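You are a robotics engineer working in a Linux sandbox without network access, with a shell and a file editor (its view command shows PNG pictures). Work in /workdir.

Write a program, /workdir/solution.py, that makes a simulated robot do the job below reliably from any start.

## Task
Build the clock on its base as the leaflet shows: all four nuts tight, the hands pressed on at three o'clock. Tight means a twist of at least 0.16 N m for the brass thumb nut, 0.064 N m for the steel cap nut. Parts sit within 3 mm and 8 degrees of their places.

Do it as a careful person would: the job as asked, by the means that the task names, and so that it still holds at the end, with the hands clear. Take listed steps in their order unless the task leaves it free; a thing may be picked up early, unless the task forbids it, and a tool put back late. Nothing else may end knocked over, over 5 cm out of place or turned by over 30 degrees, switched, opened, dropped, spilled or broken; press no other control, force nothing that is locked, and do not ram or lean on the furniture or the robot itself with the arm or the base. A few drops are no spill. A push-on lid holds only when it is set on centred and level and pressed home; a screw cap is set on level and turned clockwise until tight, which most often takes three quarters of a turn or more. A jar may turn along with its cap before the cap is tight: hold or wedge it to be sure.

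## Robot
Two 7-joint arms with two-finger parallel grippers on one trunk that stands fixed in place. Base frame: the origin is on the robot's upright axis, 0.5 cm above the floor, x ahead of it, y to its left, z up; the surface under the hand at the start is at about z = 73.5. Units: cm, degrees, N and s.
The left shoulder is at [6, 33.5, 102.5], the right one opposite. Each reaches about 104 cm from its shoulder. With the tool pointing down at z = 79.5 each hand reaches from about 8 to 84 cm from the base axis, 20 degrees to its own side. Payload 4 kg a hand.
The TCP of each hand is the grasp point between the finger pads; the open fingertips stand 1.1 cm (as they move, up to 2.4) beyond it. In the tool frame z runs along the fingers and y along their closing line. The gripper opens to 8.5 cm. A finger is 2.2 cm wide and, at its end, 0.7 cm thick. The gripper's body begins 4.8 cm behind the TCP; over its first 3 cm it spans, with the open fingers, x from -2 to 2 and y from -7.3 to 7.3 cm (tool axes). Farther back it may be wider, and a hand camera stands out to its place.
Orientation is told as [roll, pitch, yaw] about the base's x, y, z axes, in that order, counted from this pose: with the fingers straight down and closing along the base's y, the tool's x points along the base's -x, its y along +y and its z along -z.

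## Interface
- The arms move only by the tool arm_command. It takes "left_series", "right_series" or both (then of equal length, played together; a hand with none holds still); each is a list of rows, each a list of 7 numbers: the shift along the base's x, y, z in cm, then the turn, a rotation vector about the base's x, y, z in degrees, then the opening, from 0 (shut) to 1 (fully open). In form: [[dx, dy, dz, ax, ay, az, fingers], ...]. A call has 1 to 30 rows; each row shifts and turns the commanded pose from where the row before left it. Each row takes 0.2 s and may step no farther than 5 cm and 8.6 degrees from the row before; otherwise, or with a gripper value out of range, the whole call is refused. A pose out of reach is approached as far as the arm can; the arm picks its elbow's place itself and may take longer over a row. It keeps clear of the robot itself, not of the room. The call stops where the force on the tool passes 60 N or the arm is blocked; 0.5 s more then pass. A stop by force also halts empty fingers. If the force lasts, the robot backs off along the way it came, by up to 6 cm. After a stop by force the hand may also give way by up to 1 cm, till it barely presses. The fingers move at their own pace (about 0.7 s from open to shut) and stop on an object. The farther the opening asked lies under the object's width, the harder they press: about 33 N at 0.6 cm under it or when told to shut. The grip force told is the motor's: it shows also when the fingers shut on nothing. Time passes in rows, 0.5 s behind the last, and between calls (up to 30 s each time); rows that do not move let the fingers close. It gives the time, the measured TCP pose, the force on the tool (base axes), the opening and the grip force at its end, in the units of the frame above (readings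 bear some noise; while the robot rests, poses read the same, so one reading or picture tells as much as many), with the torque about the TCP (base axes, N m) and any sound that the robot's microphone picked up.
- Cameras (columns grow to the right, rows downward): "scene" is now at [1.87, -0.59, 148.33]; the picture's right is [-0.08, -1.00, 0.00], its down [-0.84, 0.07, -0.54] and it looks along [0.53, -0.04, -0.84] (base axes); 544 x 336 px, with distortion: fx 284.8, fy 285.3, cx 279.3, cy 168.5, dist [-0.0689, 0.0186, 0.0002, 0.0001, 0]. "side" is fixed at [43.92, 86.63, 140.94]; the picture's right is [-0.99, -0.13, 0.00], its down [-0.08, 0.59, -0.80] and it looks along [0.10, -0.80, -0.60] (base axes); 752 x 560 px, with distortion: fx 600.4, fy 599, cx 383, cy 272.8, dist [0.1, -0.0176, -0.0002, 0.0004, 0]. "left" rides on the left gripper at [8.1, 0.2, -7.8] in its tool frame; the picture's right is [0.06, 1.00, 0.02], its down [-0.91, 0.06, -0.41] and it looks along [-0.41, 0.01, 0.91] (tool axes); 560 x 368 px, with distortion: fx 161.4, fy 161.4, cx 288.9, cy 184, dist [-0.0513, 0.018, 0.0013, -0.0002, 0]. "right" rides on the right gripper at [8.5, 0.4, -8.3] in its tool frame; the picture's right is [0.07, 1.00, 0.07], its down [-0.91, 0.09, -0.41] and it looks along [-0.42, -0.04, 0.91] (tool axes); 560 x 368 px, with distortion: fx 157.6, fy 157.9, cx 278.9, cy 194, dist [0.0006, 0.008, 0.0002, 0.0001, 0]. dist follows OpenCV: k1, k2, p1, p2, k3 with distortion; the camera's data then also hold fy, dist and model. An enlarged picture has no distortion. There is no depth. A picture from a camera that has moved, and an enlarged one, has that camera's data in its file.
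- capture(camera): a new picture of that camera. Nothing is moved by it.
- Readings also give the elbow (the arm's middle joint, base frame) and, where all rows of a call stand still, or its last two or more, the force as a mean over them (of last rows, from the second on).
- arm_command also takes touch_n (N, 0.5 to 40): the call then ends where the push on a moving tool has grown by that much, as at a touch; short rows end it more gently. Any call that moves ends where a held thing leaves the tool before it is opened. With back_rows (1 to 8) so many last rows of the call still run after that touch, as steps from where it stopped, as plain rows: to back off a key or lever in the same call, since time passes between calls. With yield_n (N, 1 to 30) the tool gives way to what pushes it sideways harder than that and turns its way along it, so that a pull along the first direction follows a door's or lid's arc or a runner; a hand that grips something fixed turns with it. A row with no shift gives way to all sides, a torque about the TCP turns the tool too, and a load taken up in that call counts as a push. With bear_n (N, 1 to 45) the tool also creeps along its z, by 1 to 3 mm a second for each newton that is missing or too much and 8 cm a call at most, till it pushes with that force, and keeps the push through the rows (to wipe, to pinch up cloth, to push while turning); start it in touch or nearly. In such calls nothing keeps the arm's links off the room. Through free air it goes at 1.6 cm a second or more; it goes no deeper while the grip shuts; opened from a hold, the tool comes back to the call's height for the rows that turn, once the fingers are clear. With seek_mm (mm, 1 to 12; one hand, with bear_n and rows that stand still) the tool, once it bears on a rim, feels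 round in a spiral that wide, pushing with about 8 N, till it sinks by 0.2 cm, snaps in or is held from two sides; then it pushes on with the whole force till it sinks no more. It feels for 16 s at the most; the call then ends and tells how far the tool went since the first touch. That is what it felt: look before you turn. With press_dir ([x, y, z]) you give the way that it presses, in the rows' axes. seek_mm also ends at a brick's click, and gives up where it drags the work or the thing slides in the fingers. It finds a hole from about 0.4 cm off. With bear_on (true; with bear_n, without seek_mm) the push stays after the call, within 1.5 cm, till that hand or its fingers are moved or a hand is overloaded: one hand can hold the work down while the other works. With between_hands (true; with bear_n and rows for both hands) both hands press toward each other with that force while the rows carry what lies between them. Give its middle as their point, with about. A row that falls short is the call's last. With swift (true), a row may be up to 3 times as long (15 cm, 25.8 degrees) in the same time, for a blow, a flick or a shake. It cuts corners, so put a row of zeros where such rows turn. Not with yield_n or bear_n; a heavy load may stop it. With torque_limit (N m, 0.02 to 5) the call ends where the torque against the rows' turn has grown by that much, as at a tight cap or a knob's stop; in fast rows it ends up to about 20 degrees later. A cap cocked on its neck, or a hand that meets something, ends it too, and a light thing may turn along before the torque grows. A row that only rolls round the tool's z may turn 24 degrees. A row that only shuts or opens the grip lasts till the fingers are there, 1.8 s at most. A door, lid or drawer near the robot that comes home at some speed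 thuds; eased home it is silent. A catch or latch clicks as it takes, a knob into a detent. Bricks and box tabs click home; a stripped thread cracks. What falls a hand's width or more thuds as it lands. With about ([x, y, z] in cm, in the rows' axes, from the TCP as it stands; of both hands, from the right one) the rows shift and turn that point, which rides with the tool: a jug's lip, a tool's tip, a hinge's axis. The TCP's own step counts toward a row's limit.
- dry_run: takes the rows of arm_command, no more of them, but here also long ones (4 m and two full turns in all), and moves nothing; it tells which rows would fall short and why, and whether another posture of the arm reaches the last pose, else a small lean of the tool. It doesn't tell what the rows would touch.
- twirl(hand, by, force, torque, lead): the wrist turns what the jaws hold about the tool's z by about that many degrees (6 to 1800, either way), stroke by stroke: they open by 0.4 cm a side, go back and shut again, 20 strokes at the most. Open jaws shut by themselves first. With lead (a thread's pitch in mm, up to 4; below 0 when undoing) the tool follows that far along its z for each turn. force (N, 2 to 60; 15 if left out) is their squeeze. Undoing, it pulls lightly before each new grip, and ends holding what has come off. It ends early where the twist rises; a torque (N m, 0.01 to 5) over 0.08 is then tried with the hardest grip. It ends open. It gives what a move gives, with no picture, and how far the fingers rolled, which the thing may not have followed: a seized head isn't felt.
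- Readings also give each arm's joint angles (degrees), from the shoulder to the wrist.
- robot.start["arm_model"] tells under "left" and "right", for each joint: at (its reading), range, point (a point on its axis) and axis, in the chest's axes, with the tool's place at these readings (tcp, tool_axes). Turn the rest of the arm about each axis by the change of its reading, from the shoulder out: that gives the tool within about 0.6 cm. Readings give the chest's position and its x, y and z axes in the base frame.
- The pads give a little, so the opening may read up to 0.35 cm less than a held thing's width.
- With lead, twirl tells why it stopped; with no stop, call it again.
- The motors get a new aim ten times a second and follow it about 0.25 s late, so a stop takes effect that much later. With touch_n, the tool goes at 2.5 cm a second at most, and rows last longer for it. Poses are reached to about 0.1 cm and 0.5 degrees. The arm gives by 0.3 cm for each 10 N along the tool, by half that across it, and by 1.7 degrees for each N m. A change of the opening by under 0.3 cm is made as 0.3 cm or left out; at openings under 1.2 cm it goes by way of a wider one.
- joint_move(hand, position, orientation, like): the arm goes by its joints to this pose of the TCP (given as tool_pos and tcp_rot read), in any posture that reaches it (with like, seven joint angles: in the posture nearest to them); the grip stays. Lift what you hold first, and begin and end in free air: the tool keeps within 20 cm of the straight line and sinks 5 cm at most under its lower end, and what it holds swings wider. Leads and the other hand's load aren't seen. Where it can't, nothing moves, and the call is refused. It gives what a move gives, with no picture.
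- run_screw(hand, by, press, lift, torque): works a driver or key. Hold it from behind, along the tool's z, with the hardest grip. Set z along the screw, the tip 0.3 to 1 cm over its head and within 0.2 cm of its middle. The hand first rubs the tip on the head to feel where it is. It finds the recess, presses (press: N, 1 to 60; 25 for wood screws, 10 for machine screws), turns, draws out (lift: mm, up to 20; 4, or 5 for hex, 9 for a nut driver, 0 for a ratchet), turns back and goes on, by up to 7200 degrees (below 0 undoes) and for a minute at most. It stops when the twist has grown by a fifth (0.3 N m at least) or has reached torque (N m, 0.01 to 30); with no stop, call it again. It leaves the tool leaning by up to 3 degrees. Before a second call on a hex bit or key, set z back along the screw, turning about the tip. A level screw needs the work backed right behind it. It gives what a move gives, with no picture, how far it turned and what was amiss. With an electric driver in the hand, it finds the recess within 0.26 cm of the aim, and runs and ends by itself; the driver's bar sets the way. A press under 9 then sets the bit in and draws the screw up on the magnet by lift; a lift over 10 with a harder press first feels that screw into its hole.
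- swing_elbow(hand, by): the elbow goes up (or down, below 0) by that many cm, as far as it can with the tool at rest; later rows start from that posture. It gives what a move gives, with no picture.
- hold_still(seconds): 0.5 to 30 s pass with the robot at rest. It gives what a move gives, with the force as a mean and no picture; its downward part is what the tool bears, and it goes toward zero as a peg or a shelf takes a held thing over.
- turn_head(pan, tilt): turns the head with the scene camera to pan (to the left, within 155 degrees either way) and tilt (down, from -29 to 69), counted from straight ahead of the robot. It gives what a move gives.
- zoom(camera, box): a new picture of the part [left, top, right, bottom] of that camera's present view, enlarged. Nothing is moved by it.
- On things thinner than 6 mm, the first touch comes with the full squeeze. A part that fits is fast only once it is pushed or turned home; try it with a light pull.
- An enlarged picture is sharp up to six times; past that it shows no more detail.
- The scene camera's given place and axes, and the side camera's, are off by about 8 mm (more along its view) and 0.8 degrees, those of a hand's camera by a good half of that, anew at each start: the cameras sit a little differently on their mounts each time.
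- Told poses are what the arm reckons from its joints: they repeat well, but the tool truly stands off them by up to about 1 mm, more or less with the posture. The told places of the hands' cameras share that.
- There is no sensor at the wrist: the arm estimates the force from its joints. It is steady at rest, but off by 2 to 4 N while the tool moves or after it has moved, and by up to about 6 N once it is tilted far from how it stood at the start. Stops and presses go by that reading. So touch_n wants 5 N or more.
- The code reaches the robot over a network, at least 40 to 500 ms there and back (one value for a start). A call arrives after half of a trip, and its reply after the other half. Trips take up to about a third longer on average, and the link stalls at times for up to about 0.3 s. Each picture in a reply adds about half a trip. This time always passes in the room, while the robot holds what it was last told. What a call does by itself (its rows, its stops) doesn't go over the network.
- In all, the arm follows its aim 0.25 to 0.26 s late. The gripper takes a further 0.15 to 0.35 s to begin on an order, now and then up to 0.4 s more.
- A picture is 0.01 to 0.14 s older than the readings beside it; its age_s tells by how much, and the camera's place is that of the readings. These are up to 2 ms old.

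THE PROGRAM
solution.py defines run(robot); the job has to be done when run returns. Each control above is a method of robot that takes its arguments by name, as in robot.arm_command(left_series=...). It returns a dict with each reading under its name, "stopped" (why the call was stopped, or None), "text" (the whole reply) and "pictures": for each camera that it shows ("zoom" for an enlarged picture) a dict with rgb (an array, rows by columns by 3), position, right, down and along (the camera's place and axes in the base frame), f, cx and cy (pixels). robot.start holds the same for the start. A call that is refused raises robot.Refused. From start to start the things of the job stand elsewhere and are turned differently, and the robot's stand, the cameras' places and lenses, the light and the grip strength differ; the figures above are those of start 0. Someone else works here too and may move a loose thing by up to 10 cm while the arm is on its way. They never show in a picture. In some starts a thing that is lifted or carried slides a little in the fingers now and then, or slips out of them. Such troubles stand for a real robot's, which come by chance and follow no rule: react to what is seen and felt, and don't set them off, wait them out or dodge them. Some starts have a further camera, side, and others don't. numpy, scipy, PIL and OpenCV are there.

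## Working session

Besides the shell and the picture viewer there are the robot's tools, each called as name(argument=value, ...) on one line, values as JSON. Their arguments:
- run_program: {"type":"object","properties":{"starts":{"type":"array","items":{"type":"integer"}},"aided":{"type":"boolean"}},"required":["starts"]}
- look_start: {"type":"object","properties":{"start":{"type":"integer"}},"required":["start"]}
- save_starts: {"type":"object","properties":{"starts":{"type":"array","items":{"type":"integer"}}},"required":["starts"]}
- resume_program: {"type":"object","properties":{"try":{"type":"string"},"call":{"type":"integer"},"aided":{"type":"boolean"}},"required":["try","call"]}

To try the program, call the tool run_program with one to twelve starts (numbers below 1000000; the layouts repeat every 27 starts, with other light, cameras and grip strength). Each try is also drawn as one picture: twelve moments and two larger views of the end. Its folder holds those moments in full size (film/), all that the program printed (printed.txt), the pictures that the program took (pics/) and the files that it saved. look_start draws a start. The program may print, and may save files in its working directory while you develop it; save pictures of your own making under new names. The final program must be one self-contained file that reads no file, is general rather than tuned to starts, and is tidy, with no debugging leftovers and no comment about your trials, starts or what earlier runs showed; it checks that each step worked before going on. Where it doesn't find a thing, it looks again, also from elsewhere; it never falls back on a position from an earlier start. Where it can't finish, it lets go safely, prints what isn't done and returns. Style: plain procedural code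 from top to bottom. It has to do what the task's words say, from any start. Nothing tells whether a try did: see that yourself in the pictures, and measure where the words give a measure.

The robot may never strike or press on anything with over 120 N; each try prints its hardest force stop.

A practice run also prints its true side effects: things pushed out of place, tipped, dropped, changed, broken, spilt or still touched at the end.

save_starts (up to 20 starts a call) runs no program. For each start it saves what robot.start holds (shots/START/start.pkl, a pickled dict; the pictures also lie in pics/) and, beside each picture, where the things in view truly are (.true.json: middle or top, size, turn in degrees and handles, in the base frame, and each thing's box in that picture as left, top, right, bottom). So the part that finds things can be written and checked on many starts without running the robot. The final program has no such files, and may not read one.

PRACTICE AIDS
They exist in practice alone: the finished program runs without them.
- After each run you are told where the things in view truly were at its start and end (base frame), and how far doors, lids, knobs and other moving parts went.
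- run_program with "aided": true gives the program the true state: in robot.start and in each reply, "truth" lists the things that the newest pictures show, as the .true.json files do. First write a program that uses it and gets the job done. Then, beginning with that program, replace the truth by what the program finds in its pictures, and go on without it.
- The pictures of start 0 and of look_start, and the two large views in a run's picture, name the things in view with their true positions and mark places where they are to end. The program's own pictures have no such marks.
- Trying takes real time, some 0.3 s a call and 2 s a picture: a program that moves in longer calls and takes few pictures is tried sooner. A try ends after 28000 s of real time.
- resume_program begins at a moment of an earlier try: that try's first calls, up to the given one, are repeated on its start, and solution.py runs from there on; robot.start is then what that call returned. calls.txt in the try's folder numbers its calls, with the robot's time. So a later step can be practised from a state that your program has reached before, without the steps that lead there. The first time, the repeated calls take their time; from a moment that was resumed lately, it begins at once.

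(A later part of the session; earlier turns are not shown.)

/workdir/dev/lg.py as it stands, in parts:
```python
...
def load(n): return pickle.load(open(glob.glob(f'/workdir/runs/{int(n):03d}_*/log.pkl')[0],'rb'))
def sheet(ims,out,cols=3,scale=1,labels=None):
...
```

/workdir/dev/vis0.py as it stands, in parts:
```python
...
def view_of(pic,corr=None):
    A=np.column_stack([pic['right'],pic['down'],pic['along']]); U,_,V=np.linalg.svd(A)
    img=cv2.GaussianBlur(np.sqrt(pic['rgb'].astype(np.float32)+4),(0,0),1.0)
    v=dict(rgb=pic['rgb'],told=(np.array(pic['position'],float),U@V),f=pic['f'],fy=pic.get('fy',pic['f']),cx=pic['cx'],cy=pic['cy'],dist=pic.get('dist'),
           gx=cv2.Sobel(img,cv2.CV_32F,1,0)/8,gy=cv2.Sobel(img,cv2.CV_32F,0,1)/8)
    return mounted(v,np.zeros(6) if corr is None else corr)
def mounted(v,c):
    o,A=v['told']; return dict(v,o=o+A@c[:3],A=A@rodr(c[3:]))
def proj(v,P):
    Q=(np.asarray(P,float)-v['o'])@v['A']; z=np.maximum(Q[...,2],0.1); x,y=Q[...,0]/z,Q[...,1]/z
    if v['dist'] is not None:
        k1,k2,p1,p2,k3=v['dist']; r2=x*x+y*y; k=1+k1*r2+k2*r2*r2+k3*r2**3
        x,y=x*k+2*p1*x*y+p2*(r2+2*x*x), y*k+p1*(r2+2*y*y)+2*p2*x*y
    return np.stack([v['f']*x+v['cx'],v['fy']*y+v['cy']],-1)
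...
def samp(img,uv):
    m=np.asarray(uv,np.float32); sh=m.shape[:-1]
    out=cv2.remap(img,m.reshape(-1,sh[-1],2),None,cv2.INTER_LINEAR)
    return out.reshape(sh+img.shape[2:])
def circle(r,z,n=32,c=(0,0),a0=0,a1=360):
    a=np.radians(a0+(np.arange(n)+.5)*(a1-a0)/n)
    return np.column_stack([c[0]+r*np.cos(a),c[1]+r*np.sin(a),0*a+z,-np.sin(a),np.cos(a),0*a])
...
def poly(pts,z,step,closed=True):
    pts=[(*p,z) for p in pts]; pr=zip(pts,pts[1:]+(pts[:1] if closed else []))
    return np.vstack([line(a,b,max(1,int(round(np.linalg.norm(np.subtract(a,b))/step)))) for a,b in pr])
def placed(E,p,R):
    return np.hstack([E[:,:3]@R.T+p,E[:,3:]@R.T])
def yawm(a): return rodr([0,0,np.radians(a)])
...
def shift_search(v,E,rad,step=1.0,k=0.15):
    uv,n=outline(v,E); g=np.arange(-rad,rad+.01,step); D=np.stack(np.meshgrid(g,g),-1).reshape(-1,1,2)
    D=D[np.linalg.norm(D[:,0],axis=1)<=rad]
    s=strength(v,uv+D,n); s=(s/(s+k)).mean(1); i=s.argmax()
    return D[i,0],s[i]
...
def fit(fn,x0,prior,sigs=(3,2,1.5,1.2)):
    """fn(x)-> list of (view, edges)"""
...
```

View /tmp/a.png

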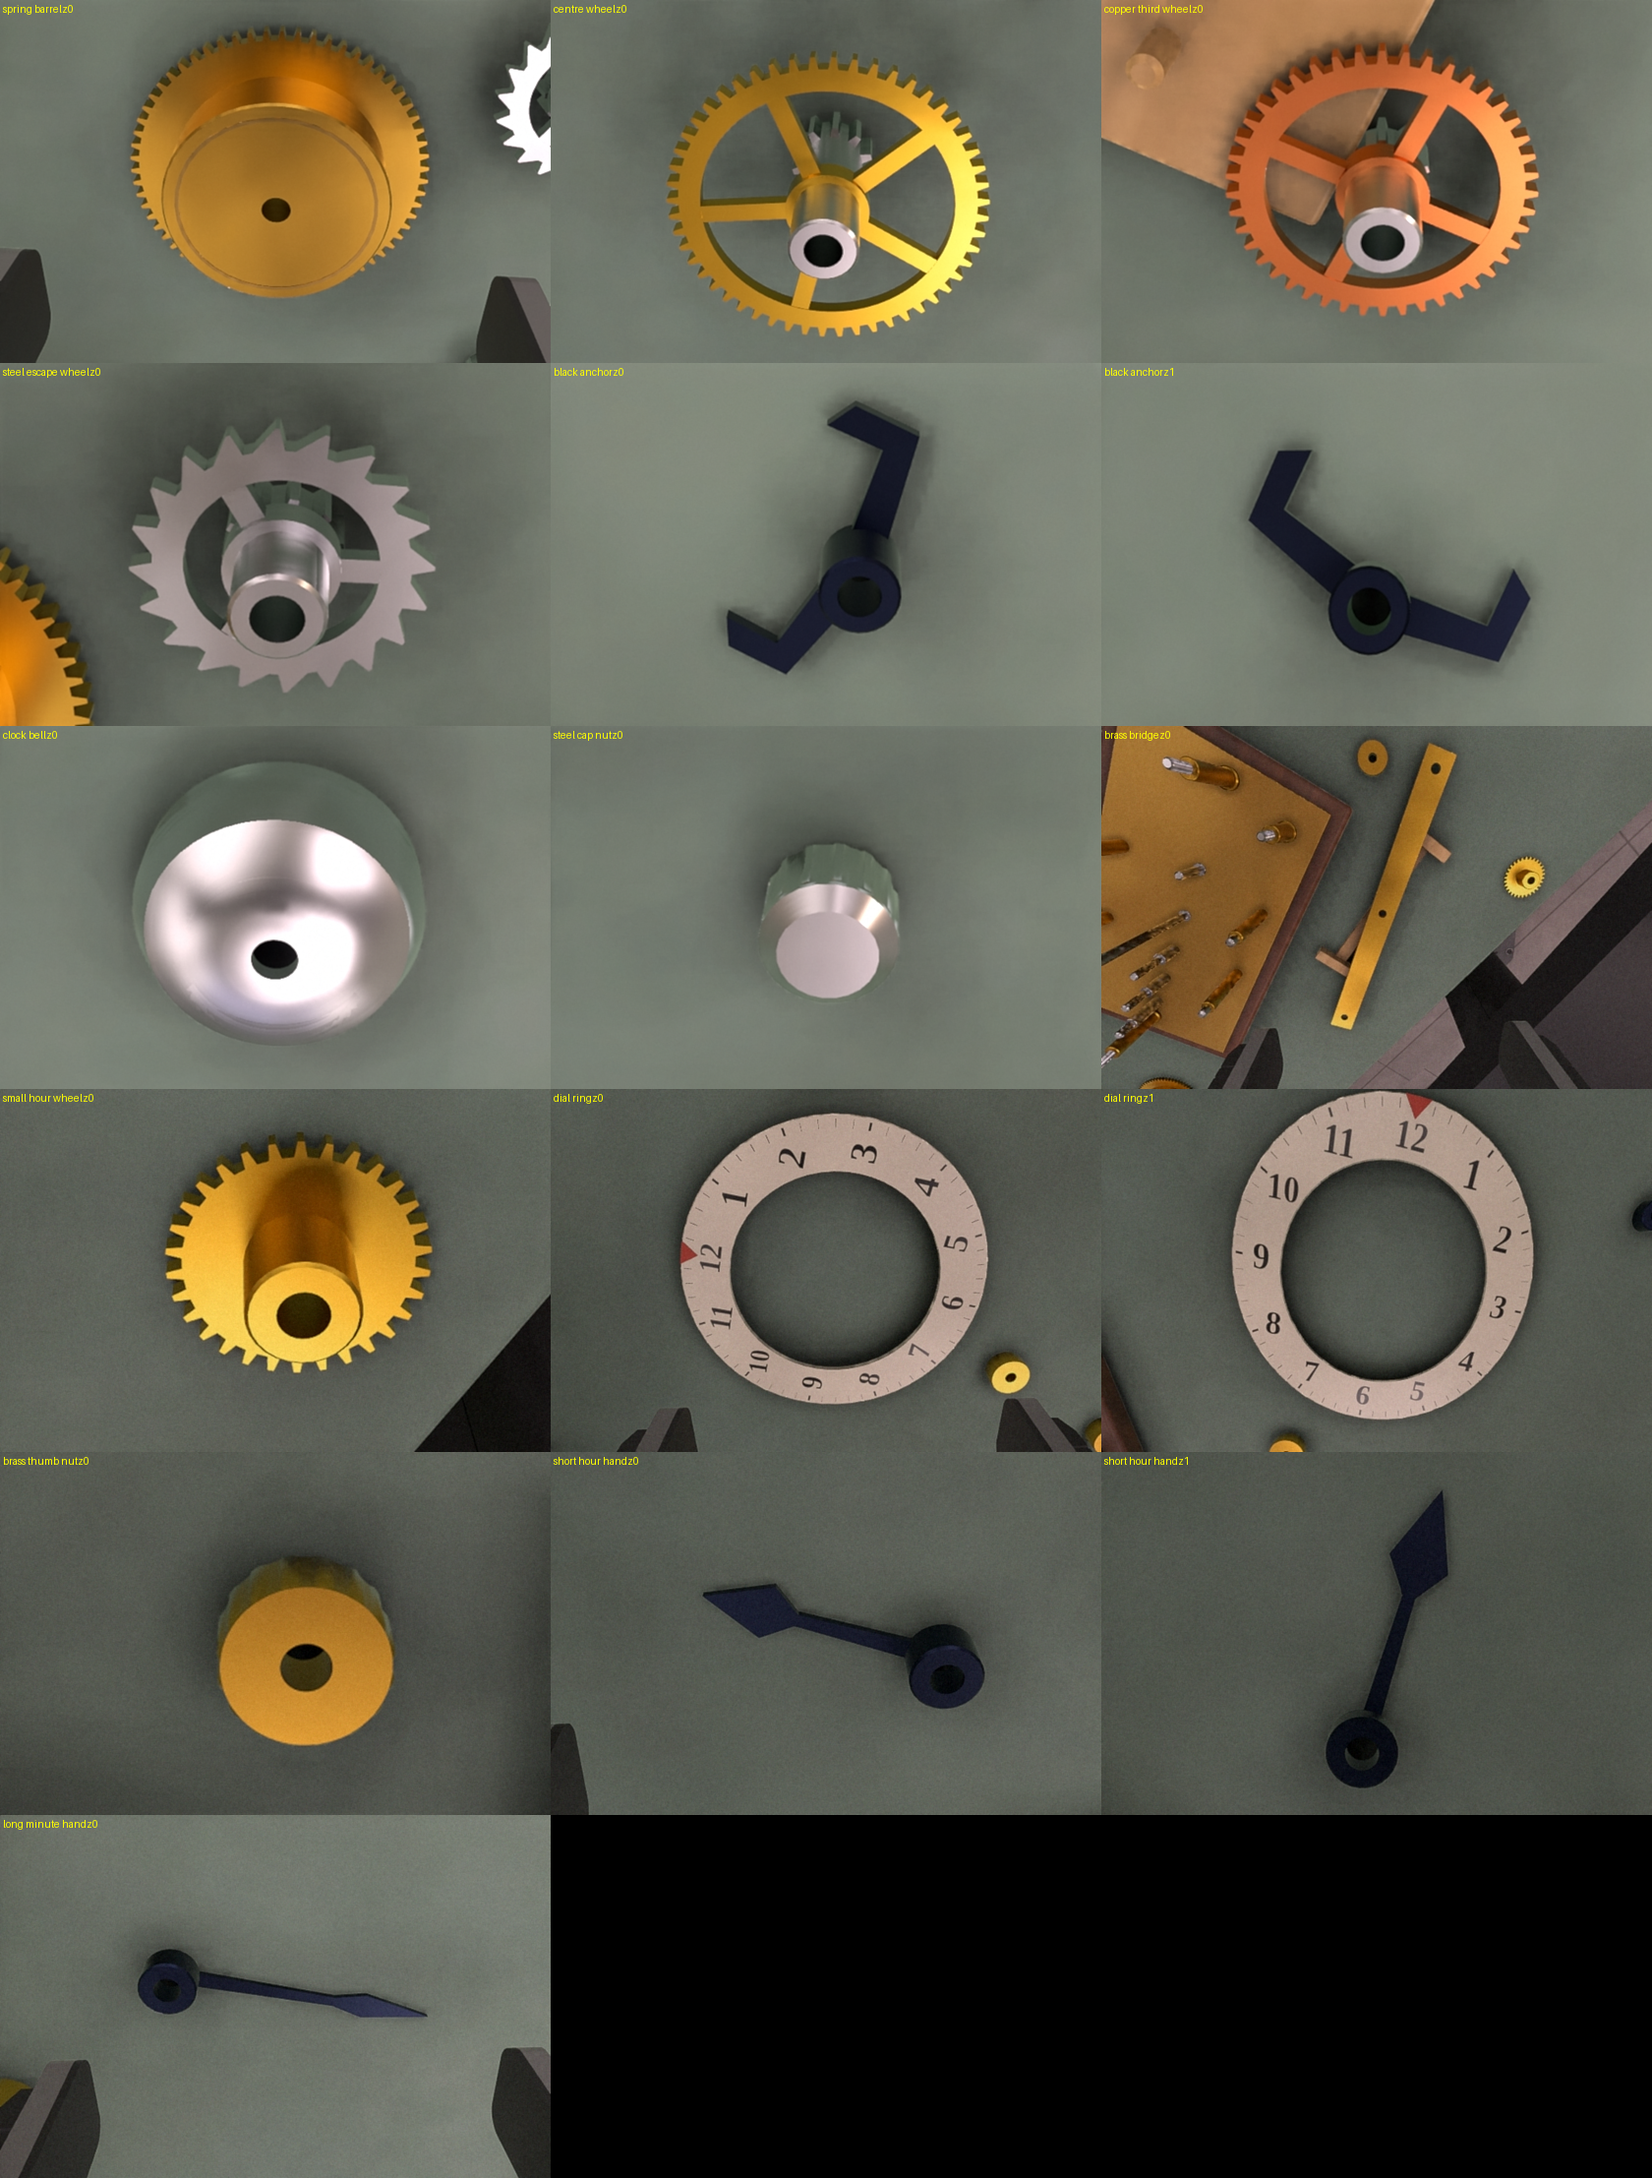

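```bash
cd /workdir; cat > dev/geo.py <<'E'
import sys; sys.path.insert(0,'dev')
from vis0 import *; from lg import *
np.set_printoptions(precision=3,suppress=True,linewidth=150)
L=load(6); D={e['tag']:e for e in L}
T={}
for e in L:
    for t in e['truth'] or []: T.setdefault(t['name'],t)
PL=poly([(13.3,7.55),(-13.3,7.55),(-13.3,-7.55),(13.3,-7.55)],0,0.4)
C={}
for h in ('left','right'):
    full=[view_of(D[f'{h}base{k}']['pic']) for k in range(4)]; zs=[view_of(D[f'{h}basez{k}']['pic']) for k in range(4)]
    x=np.r_[np.zeros(6),52.3,-4.9,75.5,92]
    for V,sg in ((full,(4,4,3,3,2,2,1.5,1,1)),(full+zs,(2,1.5,1))):
        x,q=fit(lambda x:[(mounted(v,x[:6]),placed(PL,x[6:9],yawm(x[9]))) for v in V],x,[.5,.5,.5,.01,.01,.01,1,1,1,3],sg)
    C[h]=x[:6]
    if __name__=='__main__': print(h,x,np.round(q,2))
if __name__=='__main__':
  M={'spring barrel':[(.32,2.0),(2.52,2.0),(2.25,2),(3.4,.4),(3.63,.4)],'centre wheel':[(.33,4),(.55,4),(2.25,2.7),(2.65,2.7),(2.85,2.7),(.72,2.7)],'copper third wheel':[(.31,2.6),(.55,2.6),(1.85,1.3),(2.22,1.3),(2.45,1.3)],
  'steel escape wheel':[(.3,2.4),(.5,2.4),(1.13,1.2),(.7,1.2)],'clock bell':[(.36,2.1),(2.4,0)],'steel cap nut':[(.62,1.4),(.87,1.15)],'small hour wheel':[(.33,1.6),(.68,1.6),(1.45,.3),(1.65,.3)],'brass thumb nut':[(.33,1.1),(1.1,1.1)],'dial ring':[(7.8,1.5),(5.3,1.5)]}
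  ims=[]
  for n,cs in M.items():
    V=[view_of(D[f'{n}z{k}']['pic'],C[D[f'{n}{k}']['cam']]) for k in range(3)]
    t=min((t for t in D[f'{n}0']['truth'] if t['name']==n),key=lambda t:np.linalg.norm(proj(V[0],t['centre'])-[280,184])); p0=np.array([*t['centre'][:2],73.27])
    top=[c for c in cs if c[1]==cs[0][1]]
    x,q=fit(lambda x:[(v,placed(np.vstack([circle(x[3+i],c[1],48) for i,c in enumerate(top)]),x[:3],np.eye(3))) for v in V],np.r_[p0,[c[0] for c in top]],[.3]*3+[.05]*len(top),(6,5,4,3,2,1.5,1))
    print(n,x[:3]-p0,x[3:],np.round(q,2)); Es=[placed(circle(x[3+i],c[1],48),x[:3],np.eye(3)) for i,c in enumerate(top)]
    for c in cs[len(top):]:
        y,q=fit(lambda y:[(v,placed(circle(y[0],y[1],200),x[:3],np.eye(3))) for v in V],np.array(c),[.1,.2],(4,3,2,1.5,1)); print('    ',c,y,np.round(q,2)); Es.append(placed(circle(*y,100),x[:3],np.eye(3)))
  def ortho(v,c,yaw,z,w,hh,res):
    u,vv=np.meshgrid(np.arange(-w,w,res),np.arange(hh,-hh,-res)); P=np.stack([u,vv,0*u],-1)@yawm(yaw).T+[c[0],c[1],z]
    im=(255*(samp(v['rgb'],proj(v,P))/255.)**.6).astype(np.uint8)
    im[(abs(u-np.round(u*2)/2)<res/2)&(abs(vv-np.round(vv*10)/10)<res/2)|(abs(vv-np.round(vv*2)/2)<res/2)&(abs(u-np.round(u*10)/10)<res/2)]=(255,0,0)
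    return im
  for n,z,add in (('black anchor',.3,90),('short hour hand',.2,0),('long minute hand',.2,90)):
    t=T[n]
    for k in (0,2):
        v=view_of(D[f'{n}z{k}']['pic'],C[D[f'{n}{k}']['cam']]); ims.append(ortho(v,t['centre'],t['yaw']+add,73.27+z,4.2,1.3,.01))
  sheet(ims,'/tmp/a.png',2)
  ims=[]
  for psi,op in ((0,0),(0,8.5),(90,0),(90,2.3),(90,5),(90,8.5)):
    e=D[f'otherz{psi}_{op}']; v=view_of(e['pic'],C['left']); c=np.array(e['read']['right_tool_pos']); res=.03
    w=11 if psi==0 else 8
    u,vv=np.meshgrid(np.arange(-w,w,res) if psi else np.arange(-6.5,11,res),np.arange(15,-3.5,-res)); P=np.stack([u,0*u,vv],-1)+c
    im=(255*(samp(v['rgb'],proj(v,P))/255.)**.6).astype(np.uint8)
    im[(abs(u-np.round(u))<res)&(abs(vv-np.round(vv))<res)]=(255,0,0); im[(abs(u)<res*2)&(abs(vv)<res*2)]=(255,255,0); ims.append(im)
  print(v['o']-c)
  sheet(ims,'/tmp/b.png',3)
E
python3 dev/geo.py
```

```text
left [ 0.244 -0.163 -0.296  0.005 -0.009 -0.006 52.203 -4.894 75.454 91.954] [0.76 0.81 0.78 0.77 0.57 0.65 0.59 0.73]
right [-0.212  0.125 -0.536  0.011 -0.006  0.007 52.219 -4.856 75.572 91.711] [0.76 0.76 0.72 0.74 0.65 0.63 0.6  0.73]
spring barrel [-0.033 -0.038  0.057] [0.262 2.523 2.279] [0.34 0.31 0.38]
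     (3.4, 0.4) [3.497 0.365] [0.27 0.17 0.29]
     (3.63, 0.4) [3.681 0.311] [0.27 0.19 0.29]
centre wheel [ 0.014 -0.017 -0.005] [0.399 0.54 ] [0.22 0.18 0.29]
     (2.25, 2.7) [2.288 2.696] [0.23 0.23 0.25]
     (2.65, 2.7) [2.669 2.765] [0.1  0.13 0.15]
     (2.85, 2.7) [2.874 2.615] [0.2  0.14 0.17]
     (0.72, 2.7) [0.71  2.674] [0.25 0.2  0.32]
copper third wheel [0.009 0.001 0.037] [0.34  0.578] [0.25 0.18 0.8 ]
     (1.85, 1.3) [1.841 1.361] [0.3  0.28 0.26]
     (2.22, 1.3) [2.236 1.372] [0.21 0.13 0.11]
     (2.45, 1.3) [2.453 1.397] [0.18 0.14 0.23]
steel escape wheel [-0.004 -0.006  0.052] [0.263 0.484] [0.27 0.25 0.28]
     (1.13, 1.2) [1.137 1.191] [0.28 0.09 0.12]
     (0.7, 1.2) [0.712 1.267] [0.19 0.34 0.25]
clock bell [ 0.032 -0.046  0.01 ] [0.362] [0.22 0.18 0.23]
     (2.4, 0) [2.421 0.007] [0.22 0.26 0.2 ]
steel cap nut [-0.028 -0.052  0.075] [0.575] [0.14 0.25 0.14]
     (0.87, 1.15) [0.862 1.124] [0.2  0.14 0.22]
small hour wheel [0.022 0.031 0.23 ] [0.305 0.729] [0.47 0.57 0.56]
     (1.45, 0.3) [1.454 0.318] [0.12 0.14 0.13]
     (1.65, 0.3) [1.63  0.255] [0.2  0.22 0.23]
brass thumb nut [-0.019  0.012  0.275] [0.324 1.097] [0.74 0.32 0.5 ]
dial ring [-0.056 -0.057  0.132] [7.806 5.351] [0.73 0.89 0.81]
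[-0.482 35.12  10.491]
```

View /tmp/a.png

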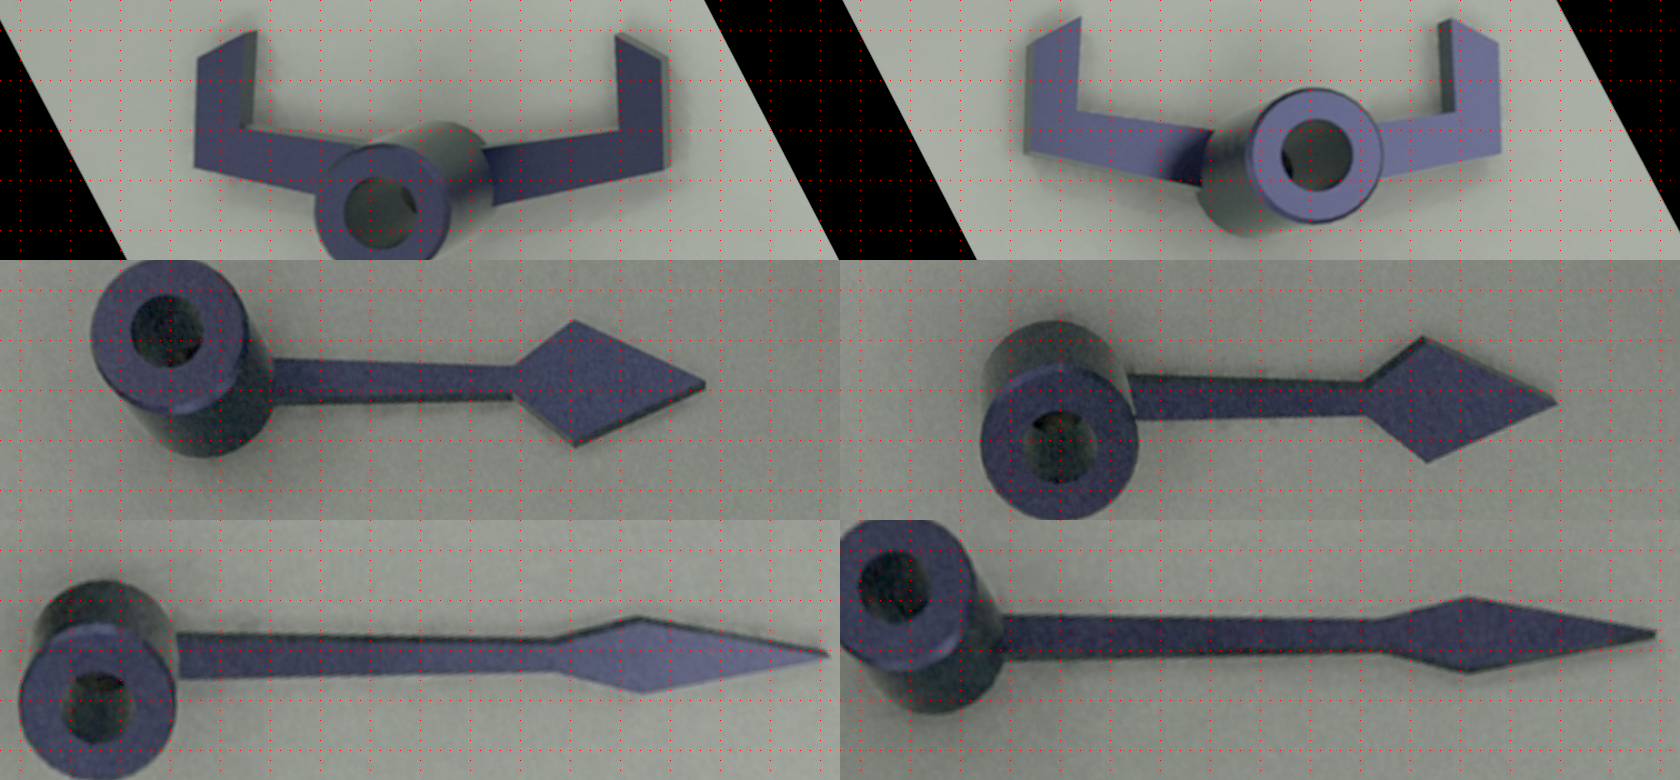

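View /tmp/b.png

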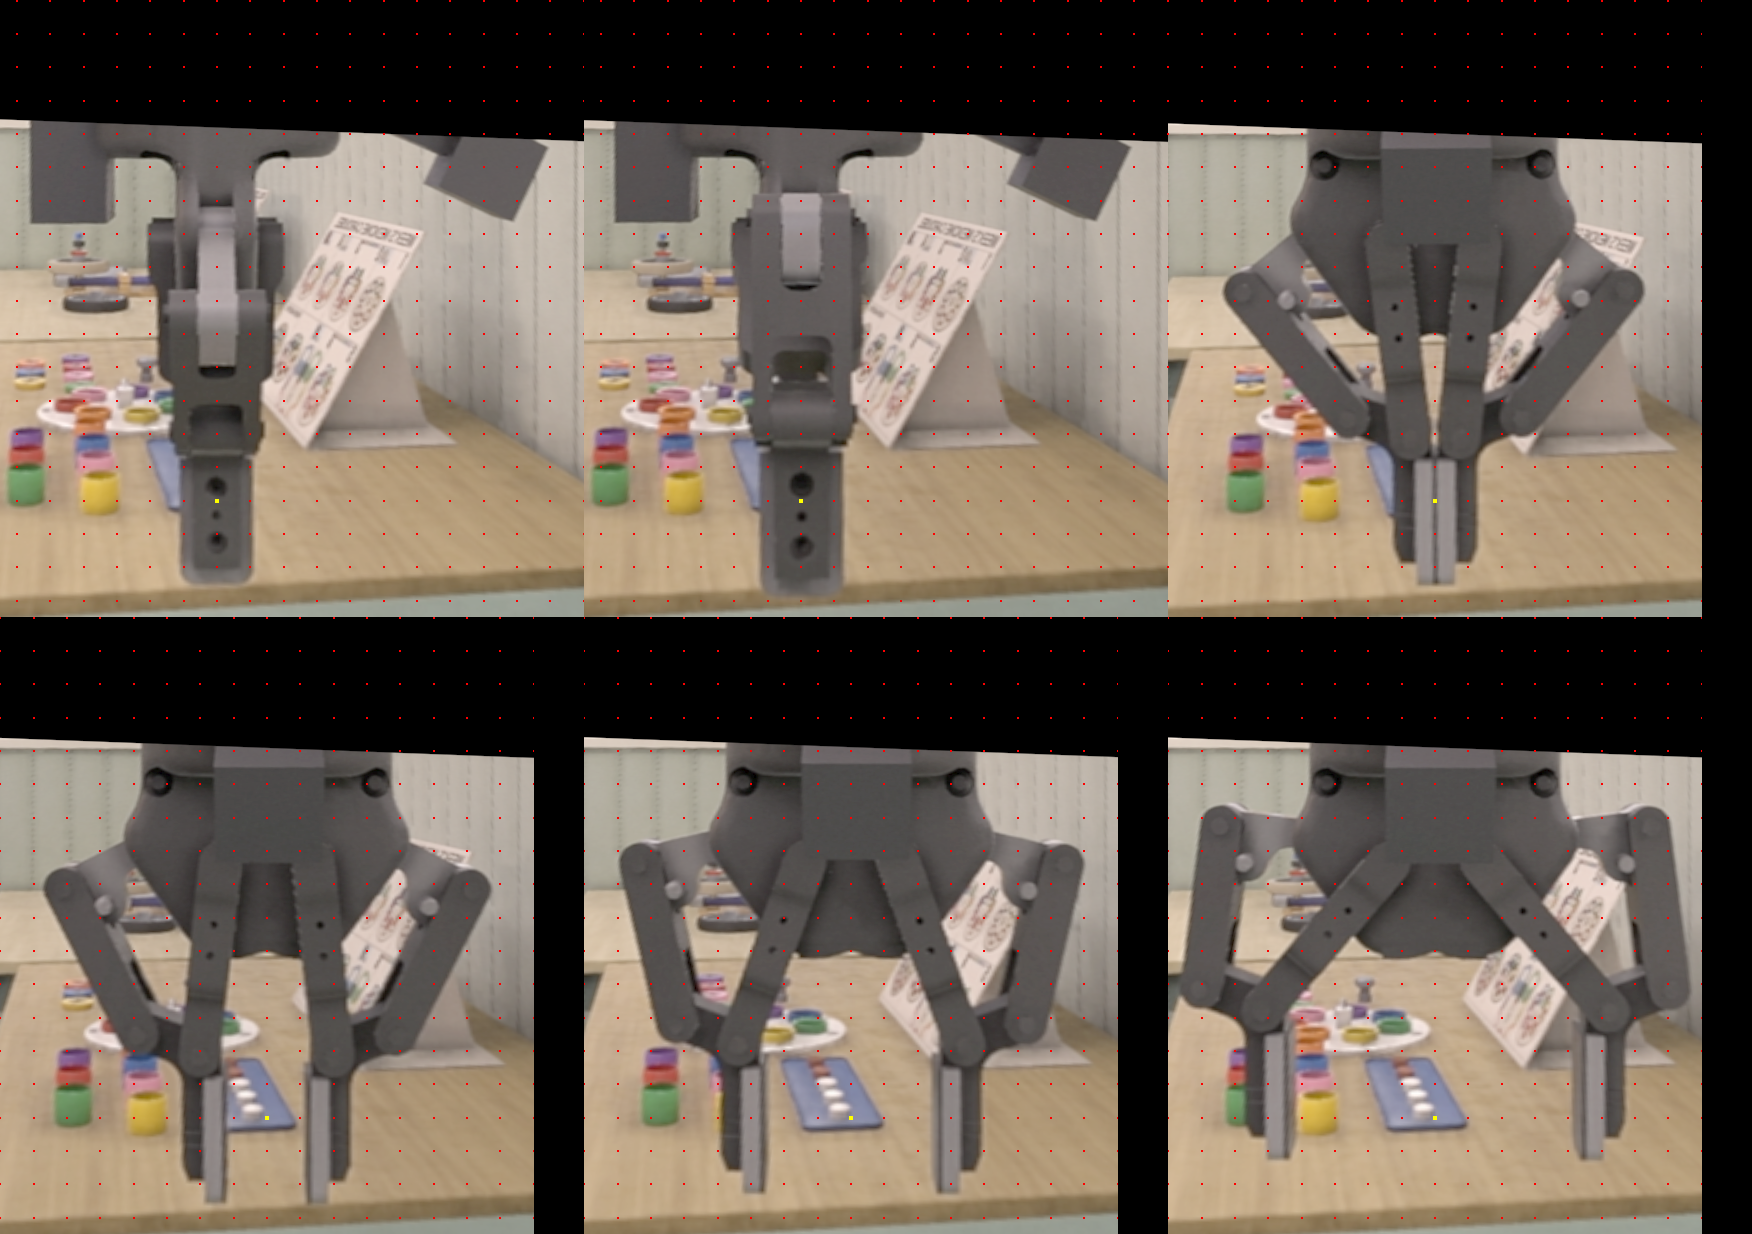

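```bash
cd /workdir; cat > dev/geo2.py <<'E'
import sys; sys.path.insert(0,'dev')
from geo import *
M={'spring barrel':[(.32,2.0),(2.52,2.0),(2.25,2),(3.4,.4),(3.63,.4)],'centre wheel':[(.33,4),(.55,4),(2.25,2.7),(2.65,2.7),(2.85,2.7),(.72,2.7)],'copper third wheel':[(.31,2.6),(.55,2.6),(1.85,1.3),(2.22,1.3),(2.45,1.3)],
  'steel escape wheel':[(.3,2.4),(.5,2.4),(1.13,1.2),(.7,1.2)],'clock bell':[(.36,2.1),(2.4,0)],'steel cap nut':[(.62,1.4),(.87,1.15)],'black anchor':[(.32,1.5),(.6,1.5)],'small hour wheel':[(.33,1.6),(.68,1.6),(1.45,.3),(1.65,.3)],'brass thumb nut':[(.33,1.1),(1.1,1.1)],'brass thumb nut+':[(.33,1.1),(1.1,1.1)],'brass thumb nut++':[(.33,1.1),(1.1,1.1)],'dial ring':[(7.8,1.5),(5.3,1.5)]}
O={'left':[],'right':[]}; VV={}
for n,cs in M.items():
    h=D[f'{n}0']['cam']; V=VV[n]=[view_of(D[f'{n}z{k}']['pic'],C[h]) for k in range(3)]
    t=min((t for t in D[f'{n}0']['truth'] if t['name']==n.strip('+')),key=lambda t:np.linalg.norm(proj(V[0],t['centre'])-[280,184])); p0=np.array([*t['centre'][:2],73.27+cs[0][1]])
    for v in V:
        E=circle(cs[0][0],0,48); d,s=shift_search(v,placed(E,p0,np.eye(3)),22); p=hit(v,proj(v,p0)+d,p0[2])
        y,q=fit(lambda y:[(v,placed(circle(y[2],0,48),p+[y[0],y[1],0],np.eye(3)))],np.r_[0,0,cs[0][0]],[.1,.1,.05],(3,2,1.5,1))
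        O[h].append((n,v,proj(v,p+[y[0],y[1],0]),p0,y[2],q[0]))
for h in O:
    ns=list(dict.fromkeys(o[0] for o in O[h])); P0=np.array([[o[3] for o in O[h] if o[0]==n][0] for n in ns])
    def res(y):
        P=y[6:].reshape(-1,3)
        return np.concatenate([(proj(mounted(v,y[:6]),P[ns.index(n)])-u)/v['f']*np.linalg.norm(v['o']-p)*10 for n,v,u,p,r,q in O[h]]+[[(P-P0)[:,2].mean()*10]])
    s=least_squares(res,np.r_[C[h],P0.ravel()],x_scale='jac'); print(h,C[h],s.x[:6]); P=s.x[6:].reshape(-1,3)
    for i,n in enumerate(ns):
        print(n,P[i]-P0[i],'res mm',s.fun[6*i:6*i+6].round(2),np.round([o[4] for o in O[h] if o[0]==n],3),np.round([o[5] for o in O[h] if o[0]==n],2))
        V=[]
        for o in O[h]:
            if o[0]==n: v=mounted(o[1],s.x[:6]); V.append(dict(v,o=v['o']+P[i]-hit(v,o[2],P[i][2])))
        for c in M[n][1:]:
            y,q=fit(lambda y:[(v,placed(circle(y[0],y[1]-M[n][0][1],200),P[i],np.eye(3))) for v in V],np.array(c),[.1,.2],(4,3,2,1.5,1)); print('       ',c,y,np.round(q,2))
E
python3 dev/geo2.py
```

```text
left [ 0.244 -0.163 -0.296  0.005 -0.009 -0.006] [-0.111 -0.613 -0.193 -0.022  0.008 -0.004]
spring barrel [-0.044 -0.015 -0.026] res mm [ 0.1   0.2   0.25 -0.23 -0.17 -0.14] [0.336 0.338 0.331] [0.95 0.89 0.96]
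        (2.52, 2.0) [2.64  1.754] [0.47 0.56 0.53]
        (2.25, 2) [2.289 2.001] [0.62 0.27 0.71]
        (3.4, 0.4) [3.539 0.348] [0.31 0.22 0.31]
        (3.63, 0.4) [3.569 0.472] [0.35 0.24 0.38]
centre wheel [-0.018 -0.016 -0.027] res mm [-0.08  0.15  0.22  0.02 -0.06 -0.16] [0.331 0.34  0.332] [0.97 0.93 0.97]
        (0.55, 4) [0.57 4.01] [0.77 0.51 0.76]
        (2.25, 2.7) [2.309 2.748] [0.33 0.55 0.35]
        (2.65, 2.7) [2.705 2.766] [0.16 0.33 0.17]
        (2.85, 2.7) [2.779 2.642] [0.29 0.17 0.31]
        (0.72, 2.7) [0.769 2.714] [0.44 0.47 0.45]
copper third wheel [-0.115  0.061  0.012] res mm [-0.09  0.1   0.14 -0.12 -0.23 -0.08] [0.334 0.34  0.341] [0.92 0.91 0.91]
        (0.55, 2.6) [0.567 2.615] [0.75 0.58 0.58]
        (1.85, 1.3) [1.876 1.215] [0.26 0.24 0.25]
        (2.22, 1.3) [2.238 1.289] [0.12 0.13 0.1 ]
        (2.45, 1.3) [2.426 1.378] [0.2  0.15 0.2 ]
steel escape wheel [0.016 0.032 0.016] res mm [-0.24 -0.13 -0.14  0.31  0.13  0.05] [0.341 0.301 0.337] [0.95 0.44 0.97]
        (0.5, 2.4) [0.568 2.393] [0.68 0.39 0.89]
        (1.13, 1.2) [1.138 1.269] [0.16 0.09 0.17]
        (0.7, 1.2) [0.728 1.233] [0.31 0.34 0.28]
clock bell [ 0.004 -0.011 -0.034] res mm [-0.1   0.11  0.18  0.05 -0.04 -0.13] [0.356 0.345 0.359] [0.95 0.92 0.93]
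        (2.4, 0) [2.402 0.059] [0.35 0.26 0.36]
steel cap nut [-0.006 -0.001 -0.01 ] res mm [-0.12  0.16  0.24 -0.   -0.12 -0.16] [0.65  0.653 0.651] [0.79 0.76 0.83]
        (0.87, 1.15) [0.888 1.111] [0.39 0.54 0.49]
black anchor [-0.295  0.181  0.064] res mm [ 0.51 -0.51 -0.88 -0.03  0.47  0.55] [0.329 0.309 0.339] [0.25 0.29 0.92]
        (0.6, 1.5) [0.593 1.482] [0.12 0.13 0.85]
right [-0.212  0.125 -0.536  0.011 -0.006  0.007] [-0.281 -0.14  -0.34   0.002 -0.004  0.005]
small hour wheel [ 0.023  0.042 -0.005] res mm [-0.02 -0.08  0.08  0.11  0.1  -0.02] [0.345 0.346 0.345] [0.96 0.95 0.95]
        (0.68, 1.6) [0.697 1.595] [0.86 0.79 0.74]
        (1.45, 0.3) [1.453 0.32 ] [0.13 0.15 0.13]
        (1.65, 0.3) [1.581 0.316] [0.5  0.48 0.46]
brass thumb nut [-0.013  0.013  0.049] res mm [-0.01 -0.03 -0.07 -0.01 -0.02  0.05] [0.336 0.337 0.336] [0.93 0.79 0.91]
        (1.1, 1.1) [1.101 1.101] [0.88 0.69 0.85]
brass thumb nut+ [-0.065 -0.028  0.008] res mm [ 0.17  0.05  0.05 -0.26 -0.13 -0.01] [0.335 0.336 0.335] [0.92 0.91 0.94]
        (1.1, 1.1) [1.103 1.101] [0.86 0.67 0.83]
brass thumb nut++ [-0.059 -0.013 -0.026] res mm [-0.05 -0.08 -0.12  0.04  0.    0.08] [0.338 0.338 0.339] [0.95 0.85 0.91]
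        (1.1, 1.1) [1.105 1.101] [0.87 0.69 0.79]
dial ring [-0.067 -0.039 -0.025] res mm [-0.19  0.08  0.16  0.2   0.04 -0.11] [7.849 7.856 7.853] [0.92 0.92 0.91]
        (5.3, 1.5) [5.347 1.344] [0.9  0.9  0.89]
```

```bash
cd /workdir; cat > dev/ba2.py <<'E'
import sys; sys.path.insert(0,'dev')
from vis0 import *; from lg import *
x,c,yaw=pickle.load(open('/tmp/ba1.pkl','rb'))
D={e['tag']:e for e in load(4)}
ims=[]
def side(tag,X,Y,w=1.2):
    v=view_of(D[tag]['pic'],x[:6]); res=.02; P0=c+yawm(yaw)@[X,Y,-12.55]
    d=P0-v['o']; s=np.array([-d[1],d[0],0])/np.hypot(*d[:2])
    u,z=np.meshgrid(np.arange(-w,w,res),np.arange(13,1,-res)); P=P0+u[...,None]*s+z[...,None]*[0,0,1]
    im=samp(v['rgb'],proj(v,P)); im[(abs(u-np.round(u*5)/5)<res/2)&(abs(z-np.round(z*2)/2)<res/2)]=(0,0,255); im[(abs(u)>1)&(abs(z-np.round(z))<res/2)]=(0,0,255); ims.append(im)
for t,X,Y in [('base11z2',11.77,0),('base11z2',9.88,0),('base11z2',6.9,0),('base11z2',3.64,0),('base11z1',0,0),('base11z1',-4.44,0),('base11z0',-11.77,0),('base0z0',-10.47,5),('base11z1',-3.3,-5.7),('base0z1',3.3,5.7)]: side(t,X,Y)
sheet(ims,'/tmp/a.png',10,1.3)
E
python3 dev/ba2.py
```

```text
(no output)
```

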